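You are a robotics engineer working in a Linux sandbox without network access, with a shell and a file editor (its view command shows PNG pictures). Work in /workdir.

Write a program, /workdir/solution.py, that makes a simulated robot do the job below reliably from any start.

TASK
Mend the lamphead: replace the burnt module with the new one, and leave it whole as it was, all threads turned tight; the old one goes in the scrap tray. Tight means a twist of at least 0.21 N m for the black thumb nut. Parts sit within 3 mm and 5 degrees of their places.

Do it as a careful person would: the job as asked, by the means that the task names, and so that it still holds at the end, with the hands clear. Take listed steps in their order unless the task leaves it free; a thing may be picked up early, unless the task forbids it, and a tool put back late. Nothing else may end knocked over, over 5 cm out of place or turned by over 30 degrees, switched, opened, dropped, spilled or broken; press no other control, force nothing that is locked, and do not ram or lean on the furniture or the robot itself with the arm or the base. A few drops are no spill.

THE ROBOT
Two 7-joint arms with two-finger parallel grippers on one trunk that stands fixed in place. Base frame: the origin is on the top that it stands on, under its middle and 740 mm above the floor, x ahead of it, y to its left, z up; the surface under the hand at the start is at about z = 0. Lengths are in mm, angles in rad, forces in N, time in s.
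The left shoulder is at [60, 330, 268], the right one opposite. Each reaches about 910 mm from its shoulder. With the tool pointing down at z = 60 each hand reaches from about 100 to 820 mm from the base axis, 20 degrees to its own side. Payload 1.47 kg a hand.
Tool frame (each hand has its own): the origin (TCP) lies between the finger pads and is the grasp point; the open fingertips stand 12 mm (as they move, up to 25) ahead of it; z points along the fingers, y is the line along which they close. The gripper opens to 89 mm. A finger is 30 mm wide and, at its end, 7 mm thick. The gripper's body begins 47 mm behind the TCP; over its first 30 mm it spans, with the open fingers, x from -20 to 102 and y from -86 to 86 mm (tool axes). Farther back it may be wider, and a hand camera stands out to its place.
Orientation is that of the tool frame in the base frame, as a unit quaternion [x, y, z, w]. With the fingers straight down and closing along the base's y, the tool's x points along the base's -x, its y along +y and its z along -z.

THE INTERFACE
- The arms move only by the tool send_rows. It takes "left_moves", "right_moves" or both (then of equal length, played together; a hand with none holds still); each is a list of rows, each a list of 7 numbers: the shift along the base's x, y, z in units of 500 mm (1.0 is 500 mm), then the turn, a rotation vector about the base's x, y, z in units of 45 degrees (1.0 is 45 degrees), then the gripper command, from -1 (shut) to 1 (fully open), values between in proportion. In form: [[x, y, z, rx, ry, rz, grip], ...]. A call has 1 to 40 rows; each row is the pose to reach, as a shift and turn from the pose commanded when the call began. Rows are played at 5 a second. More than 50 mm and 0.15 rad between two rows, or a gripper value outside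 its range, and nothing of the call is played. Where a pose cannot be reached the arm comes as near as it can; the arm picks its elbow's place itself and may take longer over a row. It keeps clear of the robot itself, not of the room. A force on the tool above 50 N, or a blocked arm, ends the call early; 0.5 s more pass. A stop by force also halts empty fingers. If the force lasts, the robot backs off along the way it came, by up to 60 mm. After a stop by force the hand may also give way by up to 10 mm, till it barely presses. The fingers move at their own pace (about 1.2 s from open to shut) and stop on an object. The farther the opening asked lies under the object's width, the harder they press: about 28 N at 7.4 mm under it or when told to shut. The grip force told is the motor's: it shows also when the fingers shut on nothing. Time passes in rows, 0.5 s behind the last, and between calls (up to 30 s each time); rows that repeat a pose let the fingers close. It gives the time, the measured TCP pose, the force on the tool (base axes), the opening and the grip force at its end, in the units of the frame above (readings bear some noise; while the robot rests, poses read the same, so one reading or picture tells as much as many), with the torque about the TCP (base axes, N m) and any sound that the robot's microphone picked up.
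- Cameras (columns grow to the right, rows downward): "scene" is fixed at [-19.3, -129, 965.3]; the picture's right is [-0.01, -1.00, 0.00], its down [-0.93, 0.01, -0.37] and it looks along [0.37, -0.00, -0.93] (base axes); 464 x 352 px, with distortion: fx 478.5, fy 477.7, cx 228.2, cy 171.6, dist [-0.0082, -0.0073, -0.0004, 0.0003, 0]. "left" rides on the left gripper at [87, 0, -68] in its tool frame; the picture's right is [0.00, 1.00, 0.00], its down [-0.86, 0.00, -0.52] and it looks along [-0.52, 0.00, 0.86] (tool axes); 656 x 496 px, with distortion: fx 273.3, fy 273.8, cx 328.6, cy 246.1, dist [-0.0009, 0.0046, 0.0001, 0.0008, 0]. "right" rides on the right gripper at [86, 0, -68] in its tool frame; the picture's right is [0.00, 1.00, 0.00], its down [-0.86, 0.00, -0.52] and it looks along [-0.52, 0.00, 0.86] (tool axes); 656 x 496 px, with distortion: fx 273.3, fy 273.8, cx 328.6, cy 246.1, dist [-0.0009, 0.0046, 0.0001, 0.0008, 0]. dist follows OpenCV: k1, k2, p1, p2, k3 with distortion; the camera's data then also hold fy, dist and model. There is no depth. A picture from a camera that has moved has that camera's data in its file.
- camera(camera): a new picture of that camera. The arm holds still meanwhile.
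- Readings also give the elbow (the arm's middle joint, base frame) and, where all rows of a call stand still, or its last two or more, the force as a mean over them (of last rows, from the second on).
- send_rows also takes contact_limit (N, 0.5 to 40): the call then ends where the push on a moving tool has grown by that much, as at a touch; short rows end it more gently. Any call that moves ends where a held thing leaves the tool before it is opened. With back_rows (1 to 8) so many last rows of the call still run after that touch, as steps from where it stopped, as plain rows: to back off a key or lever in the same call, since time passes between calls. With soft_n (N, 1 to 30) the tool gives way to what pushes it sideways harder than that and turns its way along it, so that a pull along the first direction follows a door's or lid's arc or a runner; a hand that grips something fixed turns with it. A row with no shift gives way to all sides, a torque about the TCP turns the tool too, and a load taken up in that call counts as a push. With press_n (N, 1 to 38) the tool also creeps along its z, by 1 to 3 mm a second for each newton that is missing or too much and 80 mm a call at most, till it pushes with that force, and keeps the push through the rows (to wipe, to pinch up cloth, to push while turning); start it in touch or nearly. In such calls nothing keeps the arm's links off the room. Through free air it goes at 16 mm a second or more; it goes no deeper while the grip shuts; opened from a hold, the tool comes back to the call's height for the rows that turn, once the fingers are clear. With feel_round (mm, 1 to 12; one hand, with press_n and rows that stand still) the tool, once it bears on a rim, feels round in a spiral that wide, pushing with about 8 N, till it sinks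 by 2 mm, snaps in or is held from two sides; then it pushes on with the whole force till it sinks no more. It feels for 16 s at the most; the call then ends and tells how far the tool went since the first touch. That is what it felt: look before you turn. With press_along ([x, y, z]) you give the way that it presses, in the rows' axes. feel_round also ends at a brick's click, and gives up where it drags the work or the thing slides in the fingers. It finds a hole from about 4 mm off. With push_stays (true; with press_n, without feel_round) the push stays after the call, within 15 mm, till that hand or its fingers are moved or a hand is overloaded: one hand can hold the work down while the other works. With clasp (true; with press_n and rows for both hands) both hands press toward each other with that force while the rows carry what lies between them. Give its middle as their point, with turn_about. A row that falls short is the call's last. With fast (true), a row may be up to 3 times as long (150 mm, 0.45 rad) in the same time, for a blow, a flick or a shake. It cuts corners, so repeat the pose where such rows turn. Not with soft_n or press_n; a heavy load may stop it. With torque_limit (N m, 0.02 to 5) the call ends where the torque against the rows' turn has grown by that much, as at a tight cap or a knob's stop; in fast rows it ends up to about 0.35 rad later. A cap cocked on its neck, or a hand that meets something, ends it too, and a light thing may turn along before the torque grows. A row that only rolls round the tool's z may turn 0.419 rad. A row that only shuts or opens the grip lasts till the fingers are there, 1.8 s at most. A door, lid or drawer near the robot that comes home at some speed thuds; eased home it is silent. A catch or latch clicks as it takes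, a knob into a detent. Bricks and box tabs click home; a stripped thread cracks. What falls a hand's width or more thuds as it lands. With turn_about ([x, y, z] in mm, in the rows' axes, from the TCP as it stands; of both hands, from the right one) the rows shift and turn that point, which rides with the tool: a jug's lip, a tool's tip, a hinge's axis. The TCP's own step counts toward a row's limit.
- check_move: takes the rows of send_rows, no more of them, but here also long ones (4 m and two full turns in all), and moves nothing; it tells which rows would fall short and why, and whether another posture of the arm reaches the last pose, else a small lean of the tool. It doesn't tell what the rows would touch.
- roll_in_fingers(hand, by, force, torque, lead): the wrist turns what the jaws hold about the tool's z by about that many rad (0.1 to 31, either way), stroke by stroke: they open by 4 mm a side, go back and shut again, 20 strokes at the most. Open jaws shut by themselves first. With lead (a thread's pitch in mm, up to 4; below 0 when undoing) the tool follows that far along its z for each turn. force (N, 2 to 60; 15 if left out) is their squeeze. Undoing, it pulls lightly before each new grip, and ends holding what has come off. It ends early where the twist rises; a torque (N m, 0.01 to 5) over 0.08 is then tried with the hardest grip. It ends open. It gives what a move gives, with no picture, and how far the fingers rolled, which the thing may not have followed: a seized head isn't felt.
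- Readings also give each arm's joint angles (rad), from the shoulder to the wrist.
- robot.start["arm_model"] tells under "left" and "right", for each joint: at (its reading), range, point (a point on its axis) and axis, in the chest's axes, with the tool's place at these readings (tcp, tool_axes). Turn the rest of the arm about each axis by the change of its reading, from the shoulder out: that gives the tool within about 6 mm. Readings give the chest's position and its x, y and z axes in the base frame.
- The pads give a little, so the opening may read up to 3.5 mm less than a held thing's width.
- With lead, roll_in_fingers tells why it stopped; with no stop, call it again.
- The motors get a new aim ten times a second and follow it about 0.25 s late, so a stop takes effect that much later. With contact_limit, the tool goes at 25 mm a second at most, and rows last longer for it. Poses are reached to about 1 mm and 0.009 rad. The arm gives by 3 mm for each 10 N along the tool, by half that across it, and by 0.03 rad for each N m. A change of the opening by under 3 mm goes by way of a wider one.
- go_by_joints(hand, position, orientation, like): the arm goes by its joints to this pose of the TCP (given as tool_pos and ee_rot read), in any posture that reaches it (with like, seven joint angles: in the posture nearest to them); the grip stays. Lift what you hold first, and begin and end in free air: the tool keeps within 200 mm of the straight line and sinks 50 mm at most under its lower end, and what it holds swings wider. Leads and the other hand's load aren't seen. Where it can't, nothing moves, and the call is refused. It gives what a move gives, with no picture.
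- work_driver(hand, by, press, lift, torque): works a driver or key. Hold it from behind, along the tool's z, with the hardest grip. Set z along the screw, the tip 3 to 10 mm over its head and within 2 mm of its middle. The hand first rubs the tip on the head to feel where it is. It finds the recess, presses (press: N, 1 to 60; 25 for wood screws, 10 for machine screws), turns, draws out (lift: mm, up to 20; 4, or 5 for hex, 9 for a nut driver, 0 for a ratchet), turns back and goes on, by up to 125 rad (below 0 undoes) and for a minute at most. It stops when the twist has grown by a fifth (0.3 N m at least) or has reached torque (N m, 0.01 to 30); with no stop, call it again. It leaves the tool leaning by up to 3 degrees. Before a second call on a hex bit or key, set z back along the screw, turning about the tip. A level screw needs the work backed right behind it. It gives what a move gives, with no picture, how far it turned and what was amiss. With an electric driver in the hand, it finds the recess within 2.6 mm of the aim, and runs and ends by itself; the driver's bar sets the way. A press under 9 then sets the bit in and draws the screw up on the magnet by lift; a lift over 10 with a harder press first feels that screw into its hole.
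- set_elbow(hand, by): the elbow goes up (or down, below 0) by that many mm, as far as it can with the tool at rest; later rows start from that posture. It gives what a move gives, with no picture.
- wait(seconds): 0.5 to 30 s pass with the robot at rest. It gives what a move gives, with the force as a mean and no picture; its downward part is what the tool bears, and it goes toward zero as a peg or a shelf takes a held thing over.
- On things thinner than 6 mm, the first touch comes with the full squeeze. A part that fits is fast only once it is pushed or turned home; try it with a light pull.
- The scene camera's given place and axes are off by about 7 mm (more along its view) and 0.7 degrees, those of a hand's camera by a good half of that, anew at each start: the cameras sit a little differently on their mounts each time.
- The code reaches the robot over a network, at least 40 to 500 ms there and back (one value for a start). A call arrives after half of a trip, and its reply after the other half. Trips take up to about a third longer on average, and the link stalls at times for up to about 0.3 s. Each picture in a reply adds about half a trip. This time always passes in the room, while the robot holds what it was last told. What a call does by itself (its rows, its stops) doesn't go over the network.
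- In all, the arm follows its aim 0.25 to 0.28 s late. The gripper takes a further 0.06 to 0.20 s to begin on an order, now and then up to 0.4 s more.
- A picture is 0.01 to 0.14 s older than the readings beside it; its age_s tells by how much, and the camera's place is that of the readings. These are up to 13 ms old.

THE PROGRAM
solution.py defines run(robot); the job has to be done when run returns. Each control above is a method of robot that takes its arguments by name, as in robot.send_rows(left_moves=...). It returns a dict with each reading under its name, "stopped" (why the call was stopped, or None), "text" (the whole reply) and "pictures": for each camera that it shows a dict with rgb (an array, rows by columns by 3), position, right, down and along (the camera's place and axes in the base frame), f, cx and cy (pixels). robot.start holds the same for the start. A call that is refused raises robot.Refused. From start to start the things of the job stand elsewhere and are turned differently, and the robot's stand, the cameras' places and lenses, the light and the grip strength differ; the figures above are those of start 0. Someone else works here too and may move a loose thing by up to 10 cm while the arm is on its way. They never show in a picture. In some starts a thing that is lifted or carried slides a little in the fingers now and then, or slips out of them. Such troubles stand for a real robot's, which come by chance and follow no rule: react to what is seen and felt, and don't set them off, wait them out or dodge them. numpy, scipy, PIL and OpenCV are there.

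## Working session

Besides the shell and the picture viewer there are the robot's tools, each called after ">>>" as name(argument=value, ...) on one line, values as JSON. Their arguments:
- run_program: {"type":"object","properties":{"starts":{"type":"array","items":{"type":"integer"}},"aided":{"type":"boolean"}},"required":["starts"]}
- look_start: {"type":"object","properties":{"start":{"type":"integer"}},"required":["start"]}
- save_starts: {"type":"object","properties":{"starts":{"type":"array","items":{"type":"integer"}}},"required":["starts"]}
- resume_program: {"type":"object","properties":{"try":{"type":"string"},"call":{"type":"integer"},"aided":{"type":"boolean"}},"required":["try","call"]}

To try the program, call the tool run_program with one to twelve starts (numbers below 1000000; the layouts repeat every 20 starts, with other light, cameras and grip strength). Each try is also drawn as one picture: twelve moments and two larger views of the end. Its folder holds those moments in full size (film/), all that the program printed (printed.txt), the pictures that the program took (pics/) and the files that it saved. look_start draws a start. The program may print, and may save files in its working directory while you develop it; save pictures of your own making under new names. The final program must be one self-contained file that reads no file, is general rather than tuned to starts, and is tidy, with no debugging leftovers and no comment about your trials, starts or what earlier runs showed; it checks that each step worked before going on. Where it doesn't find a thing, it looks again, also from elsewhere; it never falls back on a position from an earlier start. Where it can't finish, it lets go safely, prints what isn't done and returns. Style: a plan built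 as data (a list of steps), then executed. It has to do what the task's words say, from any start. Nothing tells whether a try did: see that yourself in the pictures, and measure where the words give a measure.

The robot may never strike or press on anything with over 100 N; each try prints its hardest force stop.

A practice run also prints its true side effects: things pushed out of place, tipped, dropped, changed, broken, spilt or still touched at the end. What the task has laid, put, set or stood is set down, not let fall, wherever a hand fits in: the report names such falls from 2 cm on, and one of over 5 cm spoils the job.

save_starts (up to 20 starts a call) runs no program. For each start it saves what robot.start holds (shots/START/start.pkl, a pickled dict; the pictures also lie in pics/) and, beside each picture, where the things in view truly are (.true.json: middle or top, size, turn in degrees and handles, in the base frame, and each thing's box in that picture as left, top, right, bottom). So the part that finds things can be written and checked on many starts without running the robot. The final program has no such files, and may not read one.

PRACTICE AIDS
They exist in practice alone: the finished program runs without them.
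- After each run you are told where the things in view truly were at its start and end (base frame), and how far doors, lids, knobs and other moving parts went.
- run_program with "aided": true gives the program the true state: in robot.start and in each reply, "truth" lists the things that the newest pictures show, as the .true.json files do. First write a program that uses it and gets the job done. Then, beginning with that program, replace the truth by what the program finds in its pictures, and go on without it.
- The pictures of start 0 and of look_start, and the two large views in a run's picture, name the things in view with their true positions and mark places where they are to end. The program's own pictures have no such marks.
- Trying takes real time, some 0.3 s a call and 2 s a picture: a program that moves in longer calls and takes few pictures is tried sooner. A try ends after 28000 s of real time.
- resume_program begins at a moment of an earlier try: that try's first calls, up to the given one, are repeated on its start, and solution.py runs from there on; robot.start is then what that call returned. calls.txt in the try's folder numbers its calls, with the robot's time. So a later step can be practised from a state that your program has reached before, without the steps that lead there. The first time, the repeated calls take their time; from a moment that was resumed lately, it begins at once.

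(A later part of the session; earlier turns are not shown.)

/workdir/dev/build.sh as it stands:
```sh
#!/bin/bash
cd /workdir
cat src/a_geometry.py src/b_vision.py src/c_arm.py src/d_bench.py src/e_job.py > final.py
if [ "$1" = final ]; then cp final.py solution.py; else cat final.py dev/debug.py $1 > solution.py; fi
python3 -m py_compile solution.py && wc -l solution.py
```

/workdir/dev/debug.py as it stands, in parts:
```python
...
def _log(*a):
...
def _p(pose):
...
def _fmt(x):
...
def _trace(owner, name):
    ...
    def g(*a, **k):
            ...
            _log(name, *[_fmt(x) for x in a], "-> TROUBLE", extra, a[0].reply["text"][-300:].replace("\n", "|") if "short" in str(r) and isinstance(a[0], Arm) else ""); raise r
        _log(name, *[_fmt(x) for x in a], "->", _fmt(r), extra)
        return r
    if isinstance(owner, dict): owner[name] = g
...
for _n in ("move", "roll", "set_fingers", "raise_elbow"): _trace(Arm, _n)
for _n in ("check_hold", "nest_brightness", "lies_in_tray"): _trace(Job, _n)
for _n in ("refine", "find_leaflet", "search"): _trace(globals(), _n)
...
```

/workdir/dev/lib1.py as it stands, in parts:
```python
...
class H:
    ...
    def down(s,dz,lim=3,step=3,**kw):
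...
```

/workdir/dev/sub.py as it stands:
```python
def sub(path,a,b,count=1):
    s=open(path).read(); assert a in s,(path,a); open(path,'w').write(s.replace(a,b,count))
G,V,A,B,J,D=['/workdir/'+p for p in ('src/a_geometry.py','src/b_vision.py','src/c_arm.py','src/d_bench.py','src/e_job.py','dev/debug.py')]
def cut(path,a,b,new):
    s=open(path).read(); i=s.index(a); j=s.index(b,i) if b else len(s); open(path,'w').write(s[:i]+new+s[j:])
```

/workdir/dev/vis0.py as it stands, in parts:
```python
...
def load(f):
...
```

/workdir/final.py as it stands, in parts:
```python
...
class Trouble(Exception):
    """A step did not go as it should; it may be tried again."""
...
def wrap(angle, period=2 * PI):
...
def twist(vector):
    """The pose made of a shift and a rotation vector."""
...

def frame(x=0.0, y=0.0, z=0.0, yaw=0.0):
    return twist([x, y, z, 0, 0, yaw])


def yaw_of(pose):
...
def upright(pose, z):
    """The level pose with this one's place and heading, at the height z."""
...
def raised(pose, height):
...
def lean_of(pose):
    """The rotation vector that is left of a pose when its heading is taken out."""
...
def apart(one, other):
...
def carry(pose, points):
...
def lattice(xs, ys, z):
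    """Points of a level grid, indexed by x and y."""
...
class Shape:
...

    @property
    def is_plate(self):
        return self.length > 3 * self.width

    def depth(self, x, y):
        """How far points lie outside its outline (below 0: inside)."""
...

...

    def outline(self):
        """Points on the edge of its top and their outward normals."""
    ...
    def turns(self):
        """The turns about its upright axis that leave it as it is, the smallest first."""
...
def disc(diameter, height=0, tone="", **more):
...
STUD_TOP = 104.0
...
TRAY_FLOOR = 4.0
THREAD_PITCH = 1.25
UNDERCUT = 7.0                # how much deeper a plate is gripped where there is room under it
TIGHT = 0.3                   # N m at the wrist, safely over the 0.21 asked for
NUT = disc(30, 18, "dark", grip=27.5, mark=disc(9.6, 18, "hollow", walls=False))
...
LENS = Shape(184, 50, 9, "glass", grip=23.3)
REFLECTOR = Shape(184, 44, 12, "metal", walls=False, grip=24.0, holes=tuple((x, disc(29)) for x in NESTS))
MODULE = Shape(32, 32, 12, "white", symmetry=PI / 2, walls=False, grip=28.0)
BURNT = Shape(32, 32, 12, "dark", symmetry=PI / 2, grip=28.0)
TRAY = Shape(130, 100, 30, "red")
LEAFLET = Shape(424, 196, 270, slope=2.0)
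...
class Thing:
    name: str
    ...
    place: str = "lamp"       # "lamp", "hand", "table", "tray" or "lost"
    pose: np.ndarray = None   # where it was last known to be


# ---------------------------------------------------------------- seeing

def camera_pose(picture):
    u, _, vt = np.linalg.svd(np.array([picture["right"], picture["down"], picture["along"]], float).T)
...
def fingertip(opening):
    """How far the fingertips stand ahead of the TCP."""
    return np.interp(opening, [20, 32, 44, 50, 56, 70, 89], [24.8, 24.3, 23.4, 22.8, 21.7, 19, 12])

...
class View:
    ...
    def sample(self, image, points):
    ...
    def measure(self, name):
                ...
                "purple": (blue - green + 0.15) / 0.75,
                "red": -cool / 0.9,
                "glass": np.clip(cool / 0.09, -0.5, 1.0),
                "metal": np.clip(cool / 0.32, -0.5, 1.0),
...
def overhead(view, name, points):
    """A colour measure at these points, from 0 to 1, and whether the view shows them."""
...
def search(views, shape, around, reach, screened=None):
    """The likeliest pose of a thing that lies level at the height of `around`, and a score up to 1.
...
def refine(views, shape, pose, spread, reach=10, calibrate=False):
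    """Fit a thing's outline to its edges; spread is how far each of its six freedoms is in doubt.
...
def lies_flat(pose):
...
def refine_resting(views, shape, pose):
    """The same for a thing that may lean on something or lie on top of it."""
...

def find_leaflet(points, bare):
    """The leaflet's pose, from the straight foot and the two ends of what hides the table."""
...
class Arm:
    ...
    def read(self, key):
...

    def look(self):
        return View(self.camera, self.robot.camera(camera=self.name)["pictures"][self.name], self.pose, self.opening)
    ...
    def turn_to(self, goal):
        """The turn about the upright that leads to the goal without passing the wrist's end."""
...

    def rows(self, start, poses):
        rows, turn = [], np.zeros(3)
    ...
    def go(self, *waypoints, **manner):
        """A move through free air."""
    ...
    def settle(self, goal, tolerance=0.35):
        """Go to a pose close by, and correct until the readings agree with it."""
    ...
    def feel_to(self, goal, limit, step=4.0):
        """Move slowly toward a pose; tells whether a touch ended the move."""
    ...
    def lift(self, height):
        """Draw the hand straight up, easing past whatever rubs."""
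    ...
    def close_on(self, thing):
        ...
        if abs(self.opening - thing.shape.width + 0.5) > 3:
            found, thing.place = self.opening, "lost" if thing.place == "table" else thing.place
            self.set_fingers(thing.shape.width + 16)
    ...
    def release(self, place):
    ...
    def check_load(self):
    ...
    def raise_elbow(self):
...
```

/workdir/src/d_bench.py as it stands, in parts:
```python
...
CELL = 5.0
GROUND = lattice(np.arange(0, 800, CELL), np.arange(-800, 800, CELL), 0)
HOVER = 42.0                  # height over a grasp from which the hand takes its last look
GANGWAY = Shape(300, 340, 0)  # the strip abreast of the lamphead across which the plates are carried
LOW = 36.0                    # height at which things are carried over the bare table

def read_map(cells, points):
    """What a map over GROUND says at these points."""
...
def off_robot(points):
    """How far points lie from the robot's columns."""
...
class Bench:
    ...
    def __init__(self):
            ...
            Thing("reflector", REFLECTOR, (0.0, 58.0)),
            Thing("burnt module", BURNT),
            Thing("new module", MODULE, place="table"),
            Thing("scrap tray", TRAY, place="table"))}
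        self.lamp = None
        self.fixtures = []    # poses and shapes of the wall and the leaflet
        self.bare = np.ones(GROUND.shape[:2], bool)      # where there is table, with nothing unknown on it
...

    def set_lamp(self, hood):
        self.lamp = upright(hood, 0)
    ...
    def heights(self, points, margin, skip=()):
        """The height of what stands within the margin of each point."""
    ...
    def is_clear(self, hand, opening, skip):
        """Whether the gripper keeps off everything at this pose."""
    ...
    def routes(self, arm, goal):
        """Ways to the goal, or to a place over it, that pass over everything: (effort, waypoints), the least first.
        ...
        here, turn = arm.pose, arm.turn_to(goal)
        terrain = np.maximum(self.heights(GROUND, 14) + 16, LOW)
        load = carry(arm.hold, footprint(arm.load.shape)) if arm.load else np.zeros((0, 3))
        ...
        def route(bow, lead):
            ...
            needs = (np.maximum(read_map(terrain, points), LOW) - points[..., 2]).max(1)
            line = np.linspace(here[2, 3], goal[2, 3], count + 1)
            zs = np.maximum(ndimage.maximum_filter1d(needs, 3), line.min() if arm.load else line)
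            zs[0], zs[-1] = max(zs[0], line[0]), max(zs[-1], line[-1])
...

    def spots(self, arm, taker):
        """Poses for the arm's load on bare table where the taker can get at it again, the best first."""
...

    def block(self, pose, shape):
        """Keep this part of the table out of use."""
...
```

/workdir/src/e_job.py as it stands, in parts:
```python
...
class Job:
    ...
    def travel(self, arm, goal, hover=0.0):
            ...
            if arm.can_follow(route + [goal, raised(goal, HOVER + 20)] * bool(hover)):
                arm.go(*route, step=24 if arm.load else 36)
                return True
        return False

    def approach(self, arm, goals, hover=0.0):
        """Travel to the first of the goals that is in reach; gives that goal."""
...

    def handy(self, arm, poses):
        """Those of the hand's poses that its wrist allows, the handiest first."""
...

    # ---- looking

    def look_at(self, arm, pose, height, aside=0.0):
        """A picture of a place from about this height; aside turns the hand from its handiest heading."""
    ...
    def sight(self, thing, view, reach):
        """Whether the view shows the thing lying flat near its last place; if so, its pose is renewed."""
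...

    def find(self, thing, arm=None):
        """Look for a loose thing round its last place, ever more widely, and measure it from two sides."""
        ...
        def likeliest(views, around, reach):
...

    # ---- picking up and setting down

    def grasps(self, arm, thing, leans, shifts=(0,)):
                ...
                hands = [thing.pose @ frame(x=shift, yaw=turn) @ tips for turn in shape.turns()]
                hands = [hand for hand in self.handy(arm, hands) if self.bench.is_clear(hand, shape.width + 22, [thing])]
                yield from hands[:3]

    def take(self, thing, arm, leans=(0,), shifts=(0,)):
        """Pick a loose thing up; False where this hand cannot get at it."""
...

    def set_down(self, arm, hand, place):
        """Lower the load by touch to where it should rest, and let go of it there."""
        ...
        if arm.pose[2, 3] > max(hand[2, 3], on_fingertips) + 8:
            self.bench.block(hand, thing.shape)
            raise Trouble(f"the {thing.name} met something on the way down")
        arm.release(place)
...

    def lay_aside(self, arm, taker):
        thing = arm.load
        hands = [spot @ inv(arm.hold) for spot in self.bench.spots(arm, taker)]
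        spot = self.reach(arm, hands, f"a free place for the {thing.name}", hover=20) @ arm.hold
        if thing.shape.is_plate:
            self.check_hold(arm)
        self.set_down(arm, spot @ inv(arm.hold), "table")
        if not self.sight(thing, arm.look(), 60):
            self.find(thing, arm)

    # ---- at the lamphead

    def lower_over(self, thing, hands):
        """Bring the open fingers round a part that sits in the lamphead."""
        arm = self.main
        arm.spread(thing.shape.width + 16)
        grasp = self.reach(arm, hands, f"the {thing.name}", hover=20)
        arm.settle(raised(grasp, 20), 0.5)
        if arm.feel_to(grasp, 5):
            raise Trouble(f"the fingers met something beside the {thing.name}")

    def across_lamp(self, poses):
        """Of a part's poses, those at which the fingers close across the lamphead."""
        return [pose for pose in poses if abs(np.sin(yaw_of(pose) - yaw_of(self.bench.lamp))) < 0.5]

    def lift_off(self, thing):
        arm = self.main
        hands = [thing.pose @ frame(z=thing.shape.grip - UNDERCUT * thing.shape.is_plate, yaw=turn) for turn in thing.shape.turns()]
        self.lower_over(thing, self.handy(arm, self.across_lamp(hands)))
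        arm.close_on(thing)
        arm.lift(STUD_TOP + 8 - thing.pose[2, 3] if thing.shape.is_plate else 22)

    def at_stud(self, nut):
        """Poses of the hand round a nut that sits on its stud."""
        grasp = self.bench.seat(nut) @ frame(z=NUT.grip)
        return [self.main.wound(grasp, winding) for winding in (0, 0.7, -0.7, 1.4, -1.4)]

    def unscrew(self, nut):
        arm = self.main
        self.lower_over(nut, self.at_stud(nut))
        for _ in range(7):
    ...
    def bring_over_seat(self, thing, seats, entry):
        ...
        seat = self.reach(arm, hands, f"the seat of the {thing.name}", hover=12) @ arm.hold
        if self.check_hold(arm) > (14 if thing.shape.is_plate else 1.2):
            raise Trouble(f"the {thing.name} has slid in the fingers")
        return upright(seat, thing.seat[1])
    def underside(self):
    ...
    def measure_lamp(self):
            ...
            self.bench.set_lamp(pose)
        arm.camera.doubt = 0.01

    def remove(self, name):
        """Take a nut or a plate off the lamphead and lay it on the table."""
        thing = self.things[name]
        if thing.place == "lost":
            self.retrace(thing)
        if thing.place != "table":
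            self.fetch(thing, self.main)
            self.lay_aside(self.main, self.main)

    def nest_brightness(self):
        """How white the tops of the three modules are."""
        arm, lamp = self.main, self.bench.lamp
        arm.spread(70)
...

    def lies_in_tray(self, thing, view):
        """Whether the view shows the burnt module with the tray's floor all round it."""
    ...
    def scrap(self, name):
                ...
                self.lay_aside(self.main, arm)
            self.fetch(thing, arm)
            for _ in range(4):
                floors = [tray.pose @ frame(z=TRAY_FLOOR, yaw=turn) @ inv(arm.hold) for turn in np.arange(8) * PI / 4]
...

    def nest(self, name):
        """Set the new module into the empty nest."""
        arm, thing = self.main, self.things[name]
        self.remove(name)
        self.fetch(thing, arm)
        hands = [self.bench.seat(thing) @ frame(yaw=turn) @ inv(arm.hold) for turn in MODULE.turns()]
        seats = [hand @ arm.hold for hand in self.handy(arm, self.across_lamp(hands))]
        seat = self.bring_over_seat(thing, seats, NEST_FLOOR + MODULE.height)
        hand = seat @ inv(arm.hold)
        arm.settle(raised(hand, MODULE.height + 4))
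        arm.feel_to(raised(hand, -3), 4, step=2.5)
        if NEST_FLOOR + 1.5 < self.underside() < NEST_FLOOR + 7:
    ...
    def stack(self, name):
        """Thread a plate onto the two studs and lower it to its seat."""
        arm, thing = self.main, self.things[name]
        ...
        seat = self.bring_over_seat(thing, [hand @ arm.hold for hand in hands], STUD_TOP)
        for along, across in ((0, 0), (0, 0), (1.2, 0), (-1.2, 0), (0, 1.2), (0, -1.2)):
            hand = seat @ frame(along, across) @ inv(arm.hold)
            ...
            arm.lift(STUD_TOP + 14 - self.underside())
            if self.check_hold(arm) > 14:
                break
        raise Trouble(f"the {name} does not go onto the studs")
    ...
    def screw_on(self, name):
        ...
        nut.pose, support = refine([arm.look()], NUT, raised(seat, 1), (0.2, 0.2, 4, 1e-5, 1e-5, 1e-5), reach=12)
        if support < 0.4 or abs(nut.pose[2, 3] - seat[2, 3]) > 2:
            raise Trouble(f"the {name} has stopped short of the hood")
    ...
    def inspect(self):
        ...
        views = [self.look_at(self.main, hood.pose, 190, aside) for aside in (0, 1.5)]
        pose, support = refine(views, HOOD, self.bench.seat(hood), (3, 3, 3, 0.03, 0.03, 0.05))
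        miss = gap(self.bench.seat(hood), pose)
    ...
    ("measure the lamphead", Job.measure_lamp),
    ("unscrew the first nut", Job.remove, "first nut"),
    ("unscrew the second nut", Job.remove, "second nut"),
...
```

View /workdir/dev/m.png

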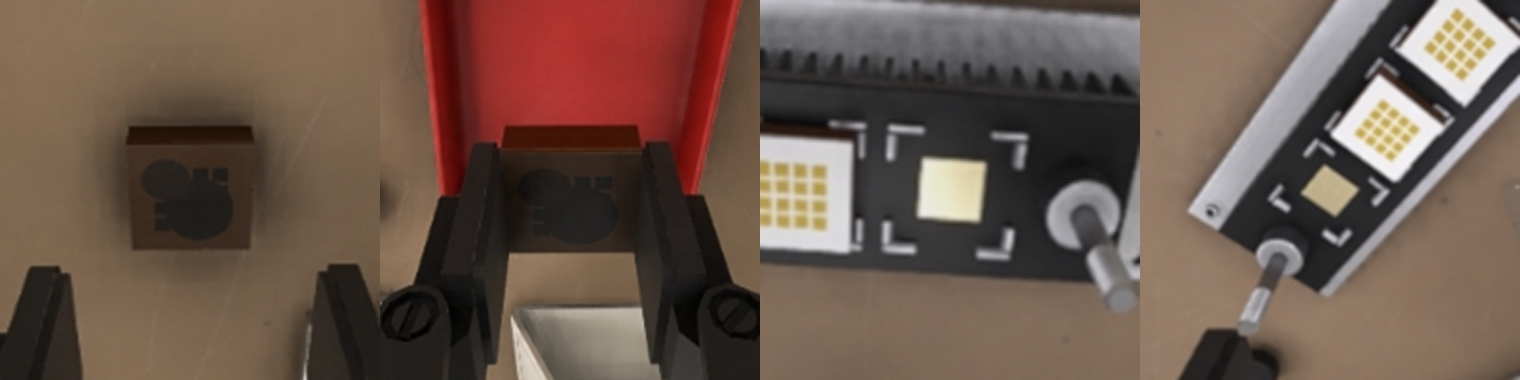

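```bash
cd /workdir; cat > /tmp/e5.py <<'E'
exec(open('/workdir/dev/sub.py').read())
# ---- geometry
sub(G,"UNDERCUT = 7.0                #","UNDERCUT = 10.0               #")
sub(G,"walls=False, grip=24.0","walls=False, grip=24.2")
sub(G,"TRAY = Shape(",'''ON_EDGE = Shape(12, 32, 32, "odd", grip=34.0)       # a toppled module; its top faces along x
FACE_DOWN = Shape(32, 32, 12, "copper", symmetry=PI / 2, grip=26.5)
TRAY = Shape(''')
sub(G,'''    pose: np.ndarray = None   # where it was last known to be
''','''    pose: np.ndarray = None   # where it was last known to be
    guises: tuple = ()        # the shapes that it can show, the upright one first

    def __post_init__(self):
        self.guises = (self.shape, *self.guises)
''')
sub(G,"def frame(x=0.0",'''def pitched(angle):
    return twist([0, 0, 0, 0, angle, 0])


def frame(x=0.0''')
# ---- vision
sub(V,"[24.8, 24.3, 23.4, 22.8, 21.7, 19, 12]","[25.2, 25, 24, 23.1, 22.2, 19, 12]")
sub(V,'''                "red": -cool / 0.9,
''','''                "odd": np.minimum(odd / 0.18, 1.2),
                "red": -cool / 0.9,
                "copper": np.clip(-cool / 0.4, -0.5, 1.2),
''')
sub(V,"def find_leaflet(",'''def facing_top(views, pose):
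    """The pose of a module on its edge, turned so that x points out of its top and not out of its copper back."""
    vote = 0
    for view in views:
        eye = carry(inv(pose), view.pose[:3, 3])
        face = [(np.copysign(ON_EDGE.length / 2, eye[0]), y, z) for y in (-9, 0, 9) for z in (8, 16, 24)]
        vote += eye[0] / norm(eye) * (0.5 - np.median(view.sample(view.measure("red"), carry(pose, np.array(face)))))
    return pose if vote > 0 else pose @ frame(yaw=PI)


def find_leaflet(''')
# ---- arm
sub(A,'''    def look(self):''','''    @property
    def elbow_sags(self):
        return self.read("elbow")[2] < 470

    def look(self):''')
sub(A,"found, thing.place = self.opening, \"lost\" if thing.place == \"table\" else thing.place","found, thing.place = self.opening, \"lost\"")
# ---- bench
sub(B,"GANGWAY = Shape(300, 340, 0)  # the strip abreast of the lamphead across which the plates are carried\n","REST = Shape(190, 80, 0)      # the room kept for a plate that lies across the two nuts\n")
sub(B,'''            Thing("burnt module", BURNT),
            Thing("new module", MODULE, place="table"),''','''            Thing("burnt module", BURNT, guises=(ON_EDGE, FACE_DOWN)),
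            Thing("new module", MODULE, place="table", guises=(ON_EDGE, FACE_DOWN)),''')
sub(B,"        self.lamp = None\n",'''        self.nuts = [self.things["first nut"], self.things["second nut"]]
        self.lamp = None
        self.rest = None      # where the nuts are laid, as far apart as on the lamphead
''')
sub(B,"    def set_lamp(",'''    def rest_for(self, nut):
        return self.rest @ frame(nut.seat[0])

    def set_lamp(''')
sub(B,"self.heights(GROUND, 14) + 16, LOW)","self.heights(GROUND, 14) + 18, LOW)")
sub(B,'''            line = np.linspace(here[2, 3], goal[2, 3], count + 1)
''','''            folded = np.sqrt(np.maximum(FOLDED ** 2 - ((places - arm.shoulder[:2, 3]) ** 2).sum(1), 0))
            needs[1:-1] = np.maximum(needs, folded + 20)[1:-1]
            line = np.linspace(here[2, 3], goal[2, 3], count + 1)
''')
sub(B,"LOW = 36.0 ","FOLDED = 220.0                # a low hand nearer to its shoulder than this folds the elbow to its end\nLOW = 36.0 ")
cut(B,"    def spots(self","    def block(",'''    def places(self, thing, arm, taker, heading):
        """Free places for a thing, with the hand turned so far from it, and what speaks against each: the best first."""
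        shape = thing.shape
        free = self.bare & (self.heights(GROUND, 4) == 0)
        if self.rest is not None:
            free &= REST.depth(*np.moveaxis(carry(inv(self.rest), GROUND), -1, 0)[:2]) > 0
        room = ndimage.distance_transform_edt(np.pad(free, 1))[1:-1, 1:-1] * CELL
        room = np.minimum(room, off_robot(GROUND) - 30)
        middles = GROUND[::4, ::4].reshape(-1, 3)
        cost = np.zeros(len(middles))
        for user in {arm, taker}:
            cost += 4 * np.maximum(abs(norm(middles - user.shoulder[:3, 3], axis=1) - 410) - 120, 0)
            cost += 4 * np.maximum(300 - norm(middles - user.shoulder[:3, 3] * (1, -1, 1), axis=1), 0)
        bearings = np.arctan2(*(middles - arm.shoulder[:3, 3]).T[1::-1])
        distance = norm(middles[:, :2] - thing.pose[:2, 3], axis=1)
        choices = []
        for yaw in np.arange(12) * PI / 6:
            spine = carry(frame(yaw=yaw), lattice(np.linspace(-0.5, 0.5, 7) * (shape.length - shape.width), [0], 0))
            around = read_map(room, middles + spine).min(0) - shape.width / 2
            winding = abs(wrap(bearings - yaw - heading + PI))
            total = cost - 3 * np.minimum(around, 55) + 15 * winding
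            guess = total + distance + 30 * abs(wrap(yaw - yaw_of(thing.pose), shape.symmetry or 2 * PI))
            choices += [(guess[i], total[i], i, yaw) for i in np.flatnonzero((around > 32) & (winding < 2.2))]
        offered = []
        for _, total, i, yaw in sorted(choices):
            pose = frame(*middles[i], yaw)
            if all(apart(pose, other) > 45 for _, other in offered):
                if self.is_clear(pose @ frame(z=shape.grip, yaw=heading), shape.width + 30, [thing]):
                    offered.append((total, pose))
            if len(offered) == 14:
                break
        return offered

    def spots(self, arm, taker):
        """Poses of the hand that set its load down where the taker can get at it again, the best first."""
        thing, rated = arm.load, []
        for cost, place in self.places(thing, arm, taker, -yaw_of(arm.hold)):
            hands = [place @ frame(yaw=turn) @ inv(arm.hold) for turn in thing.shape.turns()[:1 + thing.shape.is_plate]]
            for hand in arm.handy(hands):
                ways = self.routes(arm, raised(hand, 20))
                if ways and self.is_clear(raised(hand, UNDERCUT + 3), thing.shape.width + 14, [thing]):
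                    rated.append((cost + ways[0][0], hand))
        return [hand for _, hand in sorted(rated, key=lambda rating: rating[0])]

''')
# handy belongs to the arm
cut(J,"    def handy(self, arm, poses):","    # ---- looking","")
s=open(J).read().replace("self.handy(arm, ","arm.handy(");open(J,'w').write(s)
sub(A,"    def rows(self",'''    def handy(self, poses):
        """Those of the poses that the wrist allows, the handiest first."""
        poses = [pose for pose in poses if abs(self.winding(pose)) < 2.75 and apart(pose, self.shoulder) < 780]
        return sorted(poses, key=lambda pose: abs(self.winding(pose)) + 0.3 * abs(self.turn_to(pose)))

    def rows(self''')
# ---- job
sub(J,'''                arm.go(*route, step=24 if arm.load else 36)
''','''                arm.go(*route, step=24 if arm.load else 36)
                if arm.elbow_sags:
                    arm.raise_elbow()
''')
cut(J,"    def find(self","    # ---- picking up",'''    def likeliest(self, thing, shape, views, around, reach, rejected=()):
        """The best match for a thing that shows this shape, on the table or, if it is a plate, on top of something."""
        screen = self.bench.screen([thing])

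        def screened(eye, points):
            return np.any([screen(eye, points)] + [norm(points[..., :2] - pose[:2, 3], axis=-1) < 25 for pose in rejected], 0)

        matches = [search(views, shape, upright(around, z), reach, screened) for z in (0, 15, 35, 65, 95)[:1 + 4 * shape.is_plate]]
        return max(matches, key=lambda match: match[1] - match[0][2, 3] / 600)

    def measure(self, thing, views, around):
        """Whether close views show the thing, in any of its guises; if so, its pose is renewed."""
        fits = []
        for shape in thing.guises:
            pose, score = self.likeliest(thing, shape, views, around, 60)
            pose, support = refine_resting(views, shape, pose) if score > 0.3 and shape is not TRAY else (pose, score)
            fits.append((score * support, shape, pose))
        quality, shape, pose = max(fits, key=lambda fit: fit[0])
        if quality > 0.3:
            thing.place, thing.shape, thing.pose = "table", shape, facing_top(views, pose) if shape is ON_EDGE else pose
        return quality > 0.3

    def seek(self, thing, arm):
        """Look for a loose thing round its last place, ever more widely; tells whether it was found."""
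        rejected = []
        if not arm.load:
            arm.spread(89)
        for height, reach in ((170, 130), (220, 170), (260, 210), (260, 250), (300, 290), (300, 290)):
            view = self.look_at(arm, thing.pose, height, 1.5)
            pose, score = max((self.likeliest(thing, shape, [view], thing.pose, reach, rejected) for shape in thing.guises),
                              key=lambda match: match[1])
            if score > 0.35:
                if self.measure(thing, [self.look_at(arm, pose, 130 + max(pose[2, 3], 20), 1.5) for _ in range(3)], pose):
                    return True
                rejected.append(pose)
        return False

    def find(self, thing, arm):
        if not self.seek(thing, arm):
            raise Trouble(f"the {thing.name} is nowhere to be seen")

    def retrace(self, thing):
        """Find a part that has got away: on the table, or else back on its seat if it was near there."""
        seat = self.bench.seat(thing)
        threaded = apart(thing.pose, seat) < 4 and seat[2, 3] + 1 < thing.pose[2, 3] < STUD_TOP - 3 and thing.shape.is_plate
        if threaded or not self.seek(thing, self.main):
            if apart(thing.pose, seat) > 120:
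                raise Trouble(f"the {thing.name} is nowhere to be seen")
            thing.place, thing.shape, thing.pose = "lamp", thing.guises[0], seat

    def check_hold(self, arm, resting=False):
        """Measure how the load sits in the hand: while it rests, how far along; when lifted, how far it has slid down."""
        shape, view = arm.load.shape, arm.look()
        spread = (4, 0.1, 5, 0.002, 0.1, 0.003) if shape.is_plate else (4 if resting else 0.2, 0.01, 0.05 if resting else 5, 1e-5, 1e-5, 1e-5)
        square = frame(*arm.hold[:3, 3]) @ twist([0, 0, 0, *carry(frame(yaw=yaw_of(arm.hold)), lean_of(arm.hold))])
        pose, support = max((refine([view], shape, raised(view.hand @ square, -drop), spread, reach=16)
                             for drop in (0, 10)[:2 - resting]), key=lambda fit: round(fit[1] * 5))
        if support > 0.45:
            arm.hold = inv(view.hand) @ pose @ inv(square) @ arm.hold
            arm.check_load()
        return support > 0.45

''')
cut(J,"    def take(self","    def set_down(",'''    def pick_up(self, thing, arm, grasp):
        """Go down round a loose thing, shut the fingers on it and lift it a little."""
        arm.settle(raised(grasp, 22), 0.7)
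        if arm.feel_to(grasp, 4):
            thing.place = "lost"
            raise Trouble(f"the fingers met something beside the {thing.name}")
        if arm.pose[2, 3] > grasp[2, 3] + 0.8:
            arm.feel_to(grasp, 4)
        arm.close_on(thing)
        if lies_flat(upright(thing.pose, 0) if norm(lean_of(thing.pose)) < 0.5 else thing.pose) and thing.shape is thing.guises[0]:
            self.check_hold(arm, resting=True)
        arm.lift(12)

    def take(self, thing, arm, leans=(0,), shifts=(0,)):
        """Pick a loose thing up; False where this hand cannot get at it."""
        shape = thing.shape
        for _ in range(5):
            arm.spread(shape.width + 22)
            grasp = self.approach(arm, self.grasps(arm, thing, leans, shifts), HOVER)
            if grasp is None:
                return False
            expected = thing.pose
            if lies_flat(expected) and not self.sight(thing, arm.look(), 110):
                self.find(thing, arm)
                if thing.shape is not shape:
                    break
            elif apart(expected, thing.pose) < 8 and abs(yaw_of(inv(expected) @ thing.pose)) < 0.15:
                self.pick_up(thing, arm, thing.pose @ inv(expected) @ grasp)
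                return True
        raise Trouble(f"the {thing.name} does not keep its place")

    def hand_over(self, thing, taker):
        """Move a thing that the taker cannot grasp squarely to a place where it can."""
        giver = self.helper if taker is self.main else self.main
        leans = (0.25, -0.25, 0.45, -0.45)
        shifts = (0, 35, -35, 65, -65) if thing.shape.is_plate else (0,)
        for arm, manner in ((taker, (0,)), (giver, (0,)), (taker, leans), (giver, leans)):
            if self.take(thing, arm, manner, shifts):
                return self.lay_aside(arm, taker)
        raise Trouble(f"neither hand can get at the {thing.name}")

    def turn_over(self, thing):
        """Give a toppled module a quarter turn: grasp it leaning one way and set it down leaning the other."""
        arm, lying = self.main, thing.shape
        turned = thing.guises[0] if lying is ON_EDGE else ON_EDGE
        arm.spread(lying.width + 22)
        for heading in (0,) if lying is ON_EDGE else lying.turns():
            middle = thing.pose @ frame(z=lying.height / 2, yaw=heading)
            for turn, lean, after in ((0, PI / 3, PI / 6), (PI, -PI / 6, PI / 3)):
                ahead, up = (max(16 * np.sin(abs(angle)) - shape.height / 2, 0) for angle, shape in ((after, turned), (lean, lying)))
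                grasp = middle @ frame(ahead, 0, up, turn) @ pitched(lean) @ frame(z=fingertip(lying.width))
                if arm.handy([grasp]) and self.bench.is_clear(grasp, lying.width + 22, [thing]) and self.approach(arm, [grasp], HOVER) is not None:
                    self.pick_up(thing, arm, grasp)
                    thing.shape, thing.pose = turned, middle @ pitched(PI / 2) @ frame(z=-turned.height / 2)
                    arm.hold = inv(grasp) @ thing.pose
                    return self.lay_aside(arm, arm)
        self.hand_over(thing, arm)

    def fetch(self, thing, arm):
        """Get a loose thing squarely into this hand."""
        if thing.place == "lost":
            self.retrace(thing)
        if thing.place == "lamp":
            return self.unscrew(thing) if thing.shape is NUT else self.lift_off(thing)
        for _ in range(6):
            if thing.shape is not thing.guises[0]:
                self.turn_over(thing)
            elif lies_flat(thing.pose) and self.take(thing, arm):
                return
            else:
                self.hand_over(thing, arm)
        raise Trouble(f"the {arm.name} hand cannot get at the {thing.name}")

''')
cut(J,"    def lay_aside(","    # ---- at the lamphead",'''    def lay_aside(self, arm, taker):
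        """Set the load down on the table: a nut at its end of the rest if that is free, all else on any free place."""
        thing, bench, hands = arm.load, self.bench, []
        if thing.shape is NUT and not bench.heights(bench.rest_for(thing)[None, :3, 3], 30).any():
            hands = arm.handy([bench.rest_for(thing) @ frame(yaw=turn) @ inv(arm.hold) for turn in NUT.turns()])
            hands = [hand for hand in hands if bench.is_clear(hand, NUT.width + 24, [thing])][:4]
        hand = self.approach(arm, hands, hover=20)
        if hand is None:
            hand = self.reach(arm, bench.spots(arm, taker), f"a free place for the {thing.name}", hover=20)
        spot = hand @ arm.hold
        if thing.shape.is_plate:
            self.check_hold(arm)
        self.set_down(arm, spot @ inv(arm.hold), "table")
        if not self.sight(thing, arm.look(), 60):
            self.find(thing, arm)

    def check_rest(self):
        """Whether the nuts lie ready as a rest for a plate; one that has strayed is laid back."""
        arm, bench = self.main, self.bench
        view = self.look_at(arm, bench.rest, 180)
        for nut in bench.nuts:
            if nut.place == "lost" or not self.sight(nut, view, 110):
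                self.find(nut, arm)
        for nut in bench.nuts:
            if apart(nut.pose, bench.rest_for(nut)) > 8:
                self.fetch(nut, arm)
                self.lay_aside(arm, arm)
        return all(apart(nut.pose, bench.rest_for(nut)) < 8 for nut in bench.nuts)

    def grip_deeper(self, arm):
        """Lay a plate across the two nuts for a moment, so that the fingers can take it with more than their tips."""
        thing = arm.load
        hands = arm.handy([self.bench.rest @ frame(z=NUT.height, yaw=turn) @ inv(arm.hold) for turn in thing.shape.turns()])
        hands = [hand for hand in hands if self.bench.is_clear(raised(hand, -UNDERCUT), thing.shape.width + 14, [thing])]
        hand = self.approach(arm, sorted(hands, key=lambda hand: abs(arm.turn_to(hand))), hover=20)
        if hand is None:
            return
        lying = hand @ arm.hold
        self.check_hold(arm)
        hand = lying @ inv(arm.hold)
        arm.settle(raised(hand, 12), 1.0)
        if arm.feel_to(raised(hand, -5), 3) and abs(self.underside() - NUT.height) < 4:
            arm.release("table")
            thing.pose = upright(thing.pose, NUT.height)
            arm.feel_to(upright(arm.pose, NUT.height + thing.shape.grip - UNDERCUT), 4)
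            arm.close_on(thing)
            self.check_hold(arm, resting=True)
        arm.lift(15)

''')
sub(J,"        arm.spread(thing.shape.width + 16)\n        grasp = self.reach","        arm.spread(thing.shape.width + (16 if thing.shape is NUT else 24))\n        grasp = self.reach")
sub(J,'''        if self.check_hold(arm) > (14 if thing.shape.is_plate else 1.2):
''','''        if not self.check_hold(arm) or thing.shape is NUT and arm.hold[2, 3] < -NUT.grip - 5:
''')
sub(J,"            if self.check_hold(arm) > 14:\n","            if not self.check_hold(arm):\n")
sub(J,'''        arm.camera.doubt = 0.01
''','''        arm.camera.doubt = 0.01

    def choose_rest(self):
        """Pick the place for the nuts, close to the lamphead."""
        places = self.bench.places(self.things["hood"], self.main, self.main, 0)
        if not places:
            raise Trouble("there is no room on the table")
        self.bench.rest = places[0][1]
''')
sub(J,'''    ("unscrew the first nut"''','''    ("choose a place for the nuts", Job.choose_rest),
    ("unscrew the first nut"''')
sub(J,'''            self.fetch(thing, self.main)
            self.lay_aside(self.main, self.main)

    def nest_b''','''            self.fetch(thing, self.main)
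            self.lay_aside(self.main, self.main)
        elif not lies_flat(thing.pose):
            self.hand_over(thing, self.main)

    def nest_b''')
cut(J,"    def lies_in_tray(","    def nest(",'''    def over_tray_floor(self, view, pose):
        """Whether the view shows the scrap tray all round this place."""
        value, seen = overhead(view, TRAY.tone, carry(upright(pose, TRAY_FLOOR), disc(60).outline()[0]))
        return seen.sum() > 8 and np.mean(value[seen] > 0.3) > 0.7

    def lies_in_tray(self, thing, view):
        """Whether the view shows the burnt module in the scrap tray."""
        tray = self.things["scrap tray"].pose
        pose, score = search([view], BURNT, upright(tray, TRAY_FLOOR), 40,
                             lambda eye, points: TRAY.depth(*np.moveaxis(carry(inv(tray), points), -1, 0)[:2]) > 0)
        return score > 0.3 and self.over_tray_floor(view, pose)

    def scrap(self, name):
        """Take the burnt module out and set it down in the scrap tray."""
        thing, tray = self.things[name], self.things["scrap tray"]
        if thing.place == "lost" and apart(thing.pose, tray.pose) < 150:
            nearest = min(self.arms, key=lambda arm: apart(arm.shoulder, tray.pose))
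            self.find(tray, nearest)
            if self.lies_in_tray(thing, self.look_at(nearest, tray.pose, 110)):
                thing.place, thing.pose = "tray", tray.pose
                return
        for arm in (self.main, self.helper):
            if self.main.load:
                self.lay_aside(self.main, arm)
            self.fetch(thing, arm)
            for _ in range(3):
                floors = [tray.pose @ frame(z=TRAY_FLOOR, yaw=turn) @ inv(arm.hold) for turn in np.arange(8) * PI / 4]
                hand = self.approach(arm, arm.handy(floors)[:3], hover=50)
                if hand is None:
                    break
                if self.over_tray_floor(arm.look(), tray.pose):
                    self.set_down(arm, hand, "tray")
                    if self.lies_in_tray(thing, arm.look()):
                        return
                    thing.place = "lost"
                    raise Trouble(f"the {name} is not to be seen in the tray")
                self.find(tray, arm)
        raise Trouble("neither hand can get at the scrap tray")

''')
sub(J,"            self.bench.block(hand, thing.shape)\n","            if place == \"table\":\n                self.bench.block(hand, thing.shape)\n")
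cut(J,'''        self.fetch(thing, arm)
        hands = arm.handy([self.bench.seat(thing) @ frame(yaw=turn) @ inv(arm.hold) for turn in thing.shape.turns()])''',"        for along, across in ((0, 0), (0, 0)",'''        self.remove(name)
        ready = self.check_rest()
        self.fetch(thing, arm)
        if ready:
            self.grip_deeper(arm)
        seats = [self.bench.seat(thing) @ frame(yaw=turn) for turn in thing.shape.turns()]
        seat = self.bring_over_seat(thing, [seat for seat in seats if arm.handy([seat @ inv(arm.hold)])], STUD_TOP)
''')
sub(J,'''"""Thread a plate onto the two studs and lower it to its seat."""''','''"""Thread a plate onto the two studs and lower it to its seat, if it can be the way round it was."""''')
sub(J,"if support < 0.4 or abs(nut.pose[2, 3] - seat[2, 3]) > 2:","if support < 0.35 or nut.pose[2, 3] > seat[2, 3] + 2.5:")
sub(J,"(3, 3, 3, 0.03, 0.03, 0.05))","(3, 3, 3, 1e-5, 0.03, 0.05))")
sub(D,'("check_hold", "nest_brightness", "lies_in_tray")','("check_hold", "nest_brightness", "lies_in_tray", "over_tray_floor", "measure", "check_rest")')
sub(D,'''        _log(name, *[_fmt(x) for x in a], "->", _fmt(r), extra)
        return r''','''        if name == "measure": extra = _p(a[1].pose) + a[1].shape.tone
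        if name != "search" or len(a[0]) > 1 or r[1] > 0.35: _log(name, *[_fmt(x) for x in a], "->", _fmt(r), extra)
        return r''')
E
python3 /tmp/e5.py; dev/build.sh; grep -n "self.find(thing)\|self.find(tray)\|self.handy" src/e_job.py; sed -n '/def pick_up/,/def take/p' src/e_job.py
```

```text
1518 solution.py
    def pick_up(self, thing, arm, grasp):
        """Go down round a loose thing, shut the fingers on it and lift it a little."""
        arm.settle(raised(grasp, 22), 0.7)
        if arm.feel_to(grasp, 4):
            thing.place = "lost"
            raise Trouble(f"the fingers met something beside the {thing.name}")
        if arm.pose[2, 3] > grasp[2, 3] + 0.8:
            arm.feel_to(grasp, 4)
        arm.close_on(thing)
        if lies_flat(upright(thing.pose, 0) if norm(lean_of(thing.pose)) < 0.5 else thing.pose) and thing.shape is thing.guises[0]:
            self.check_hold(arm, resting=True)
        arm.lift(12)

    def take(self, thing, arm, leans=(0,), shifts=(0,)):
```

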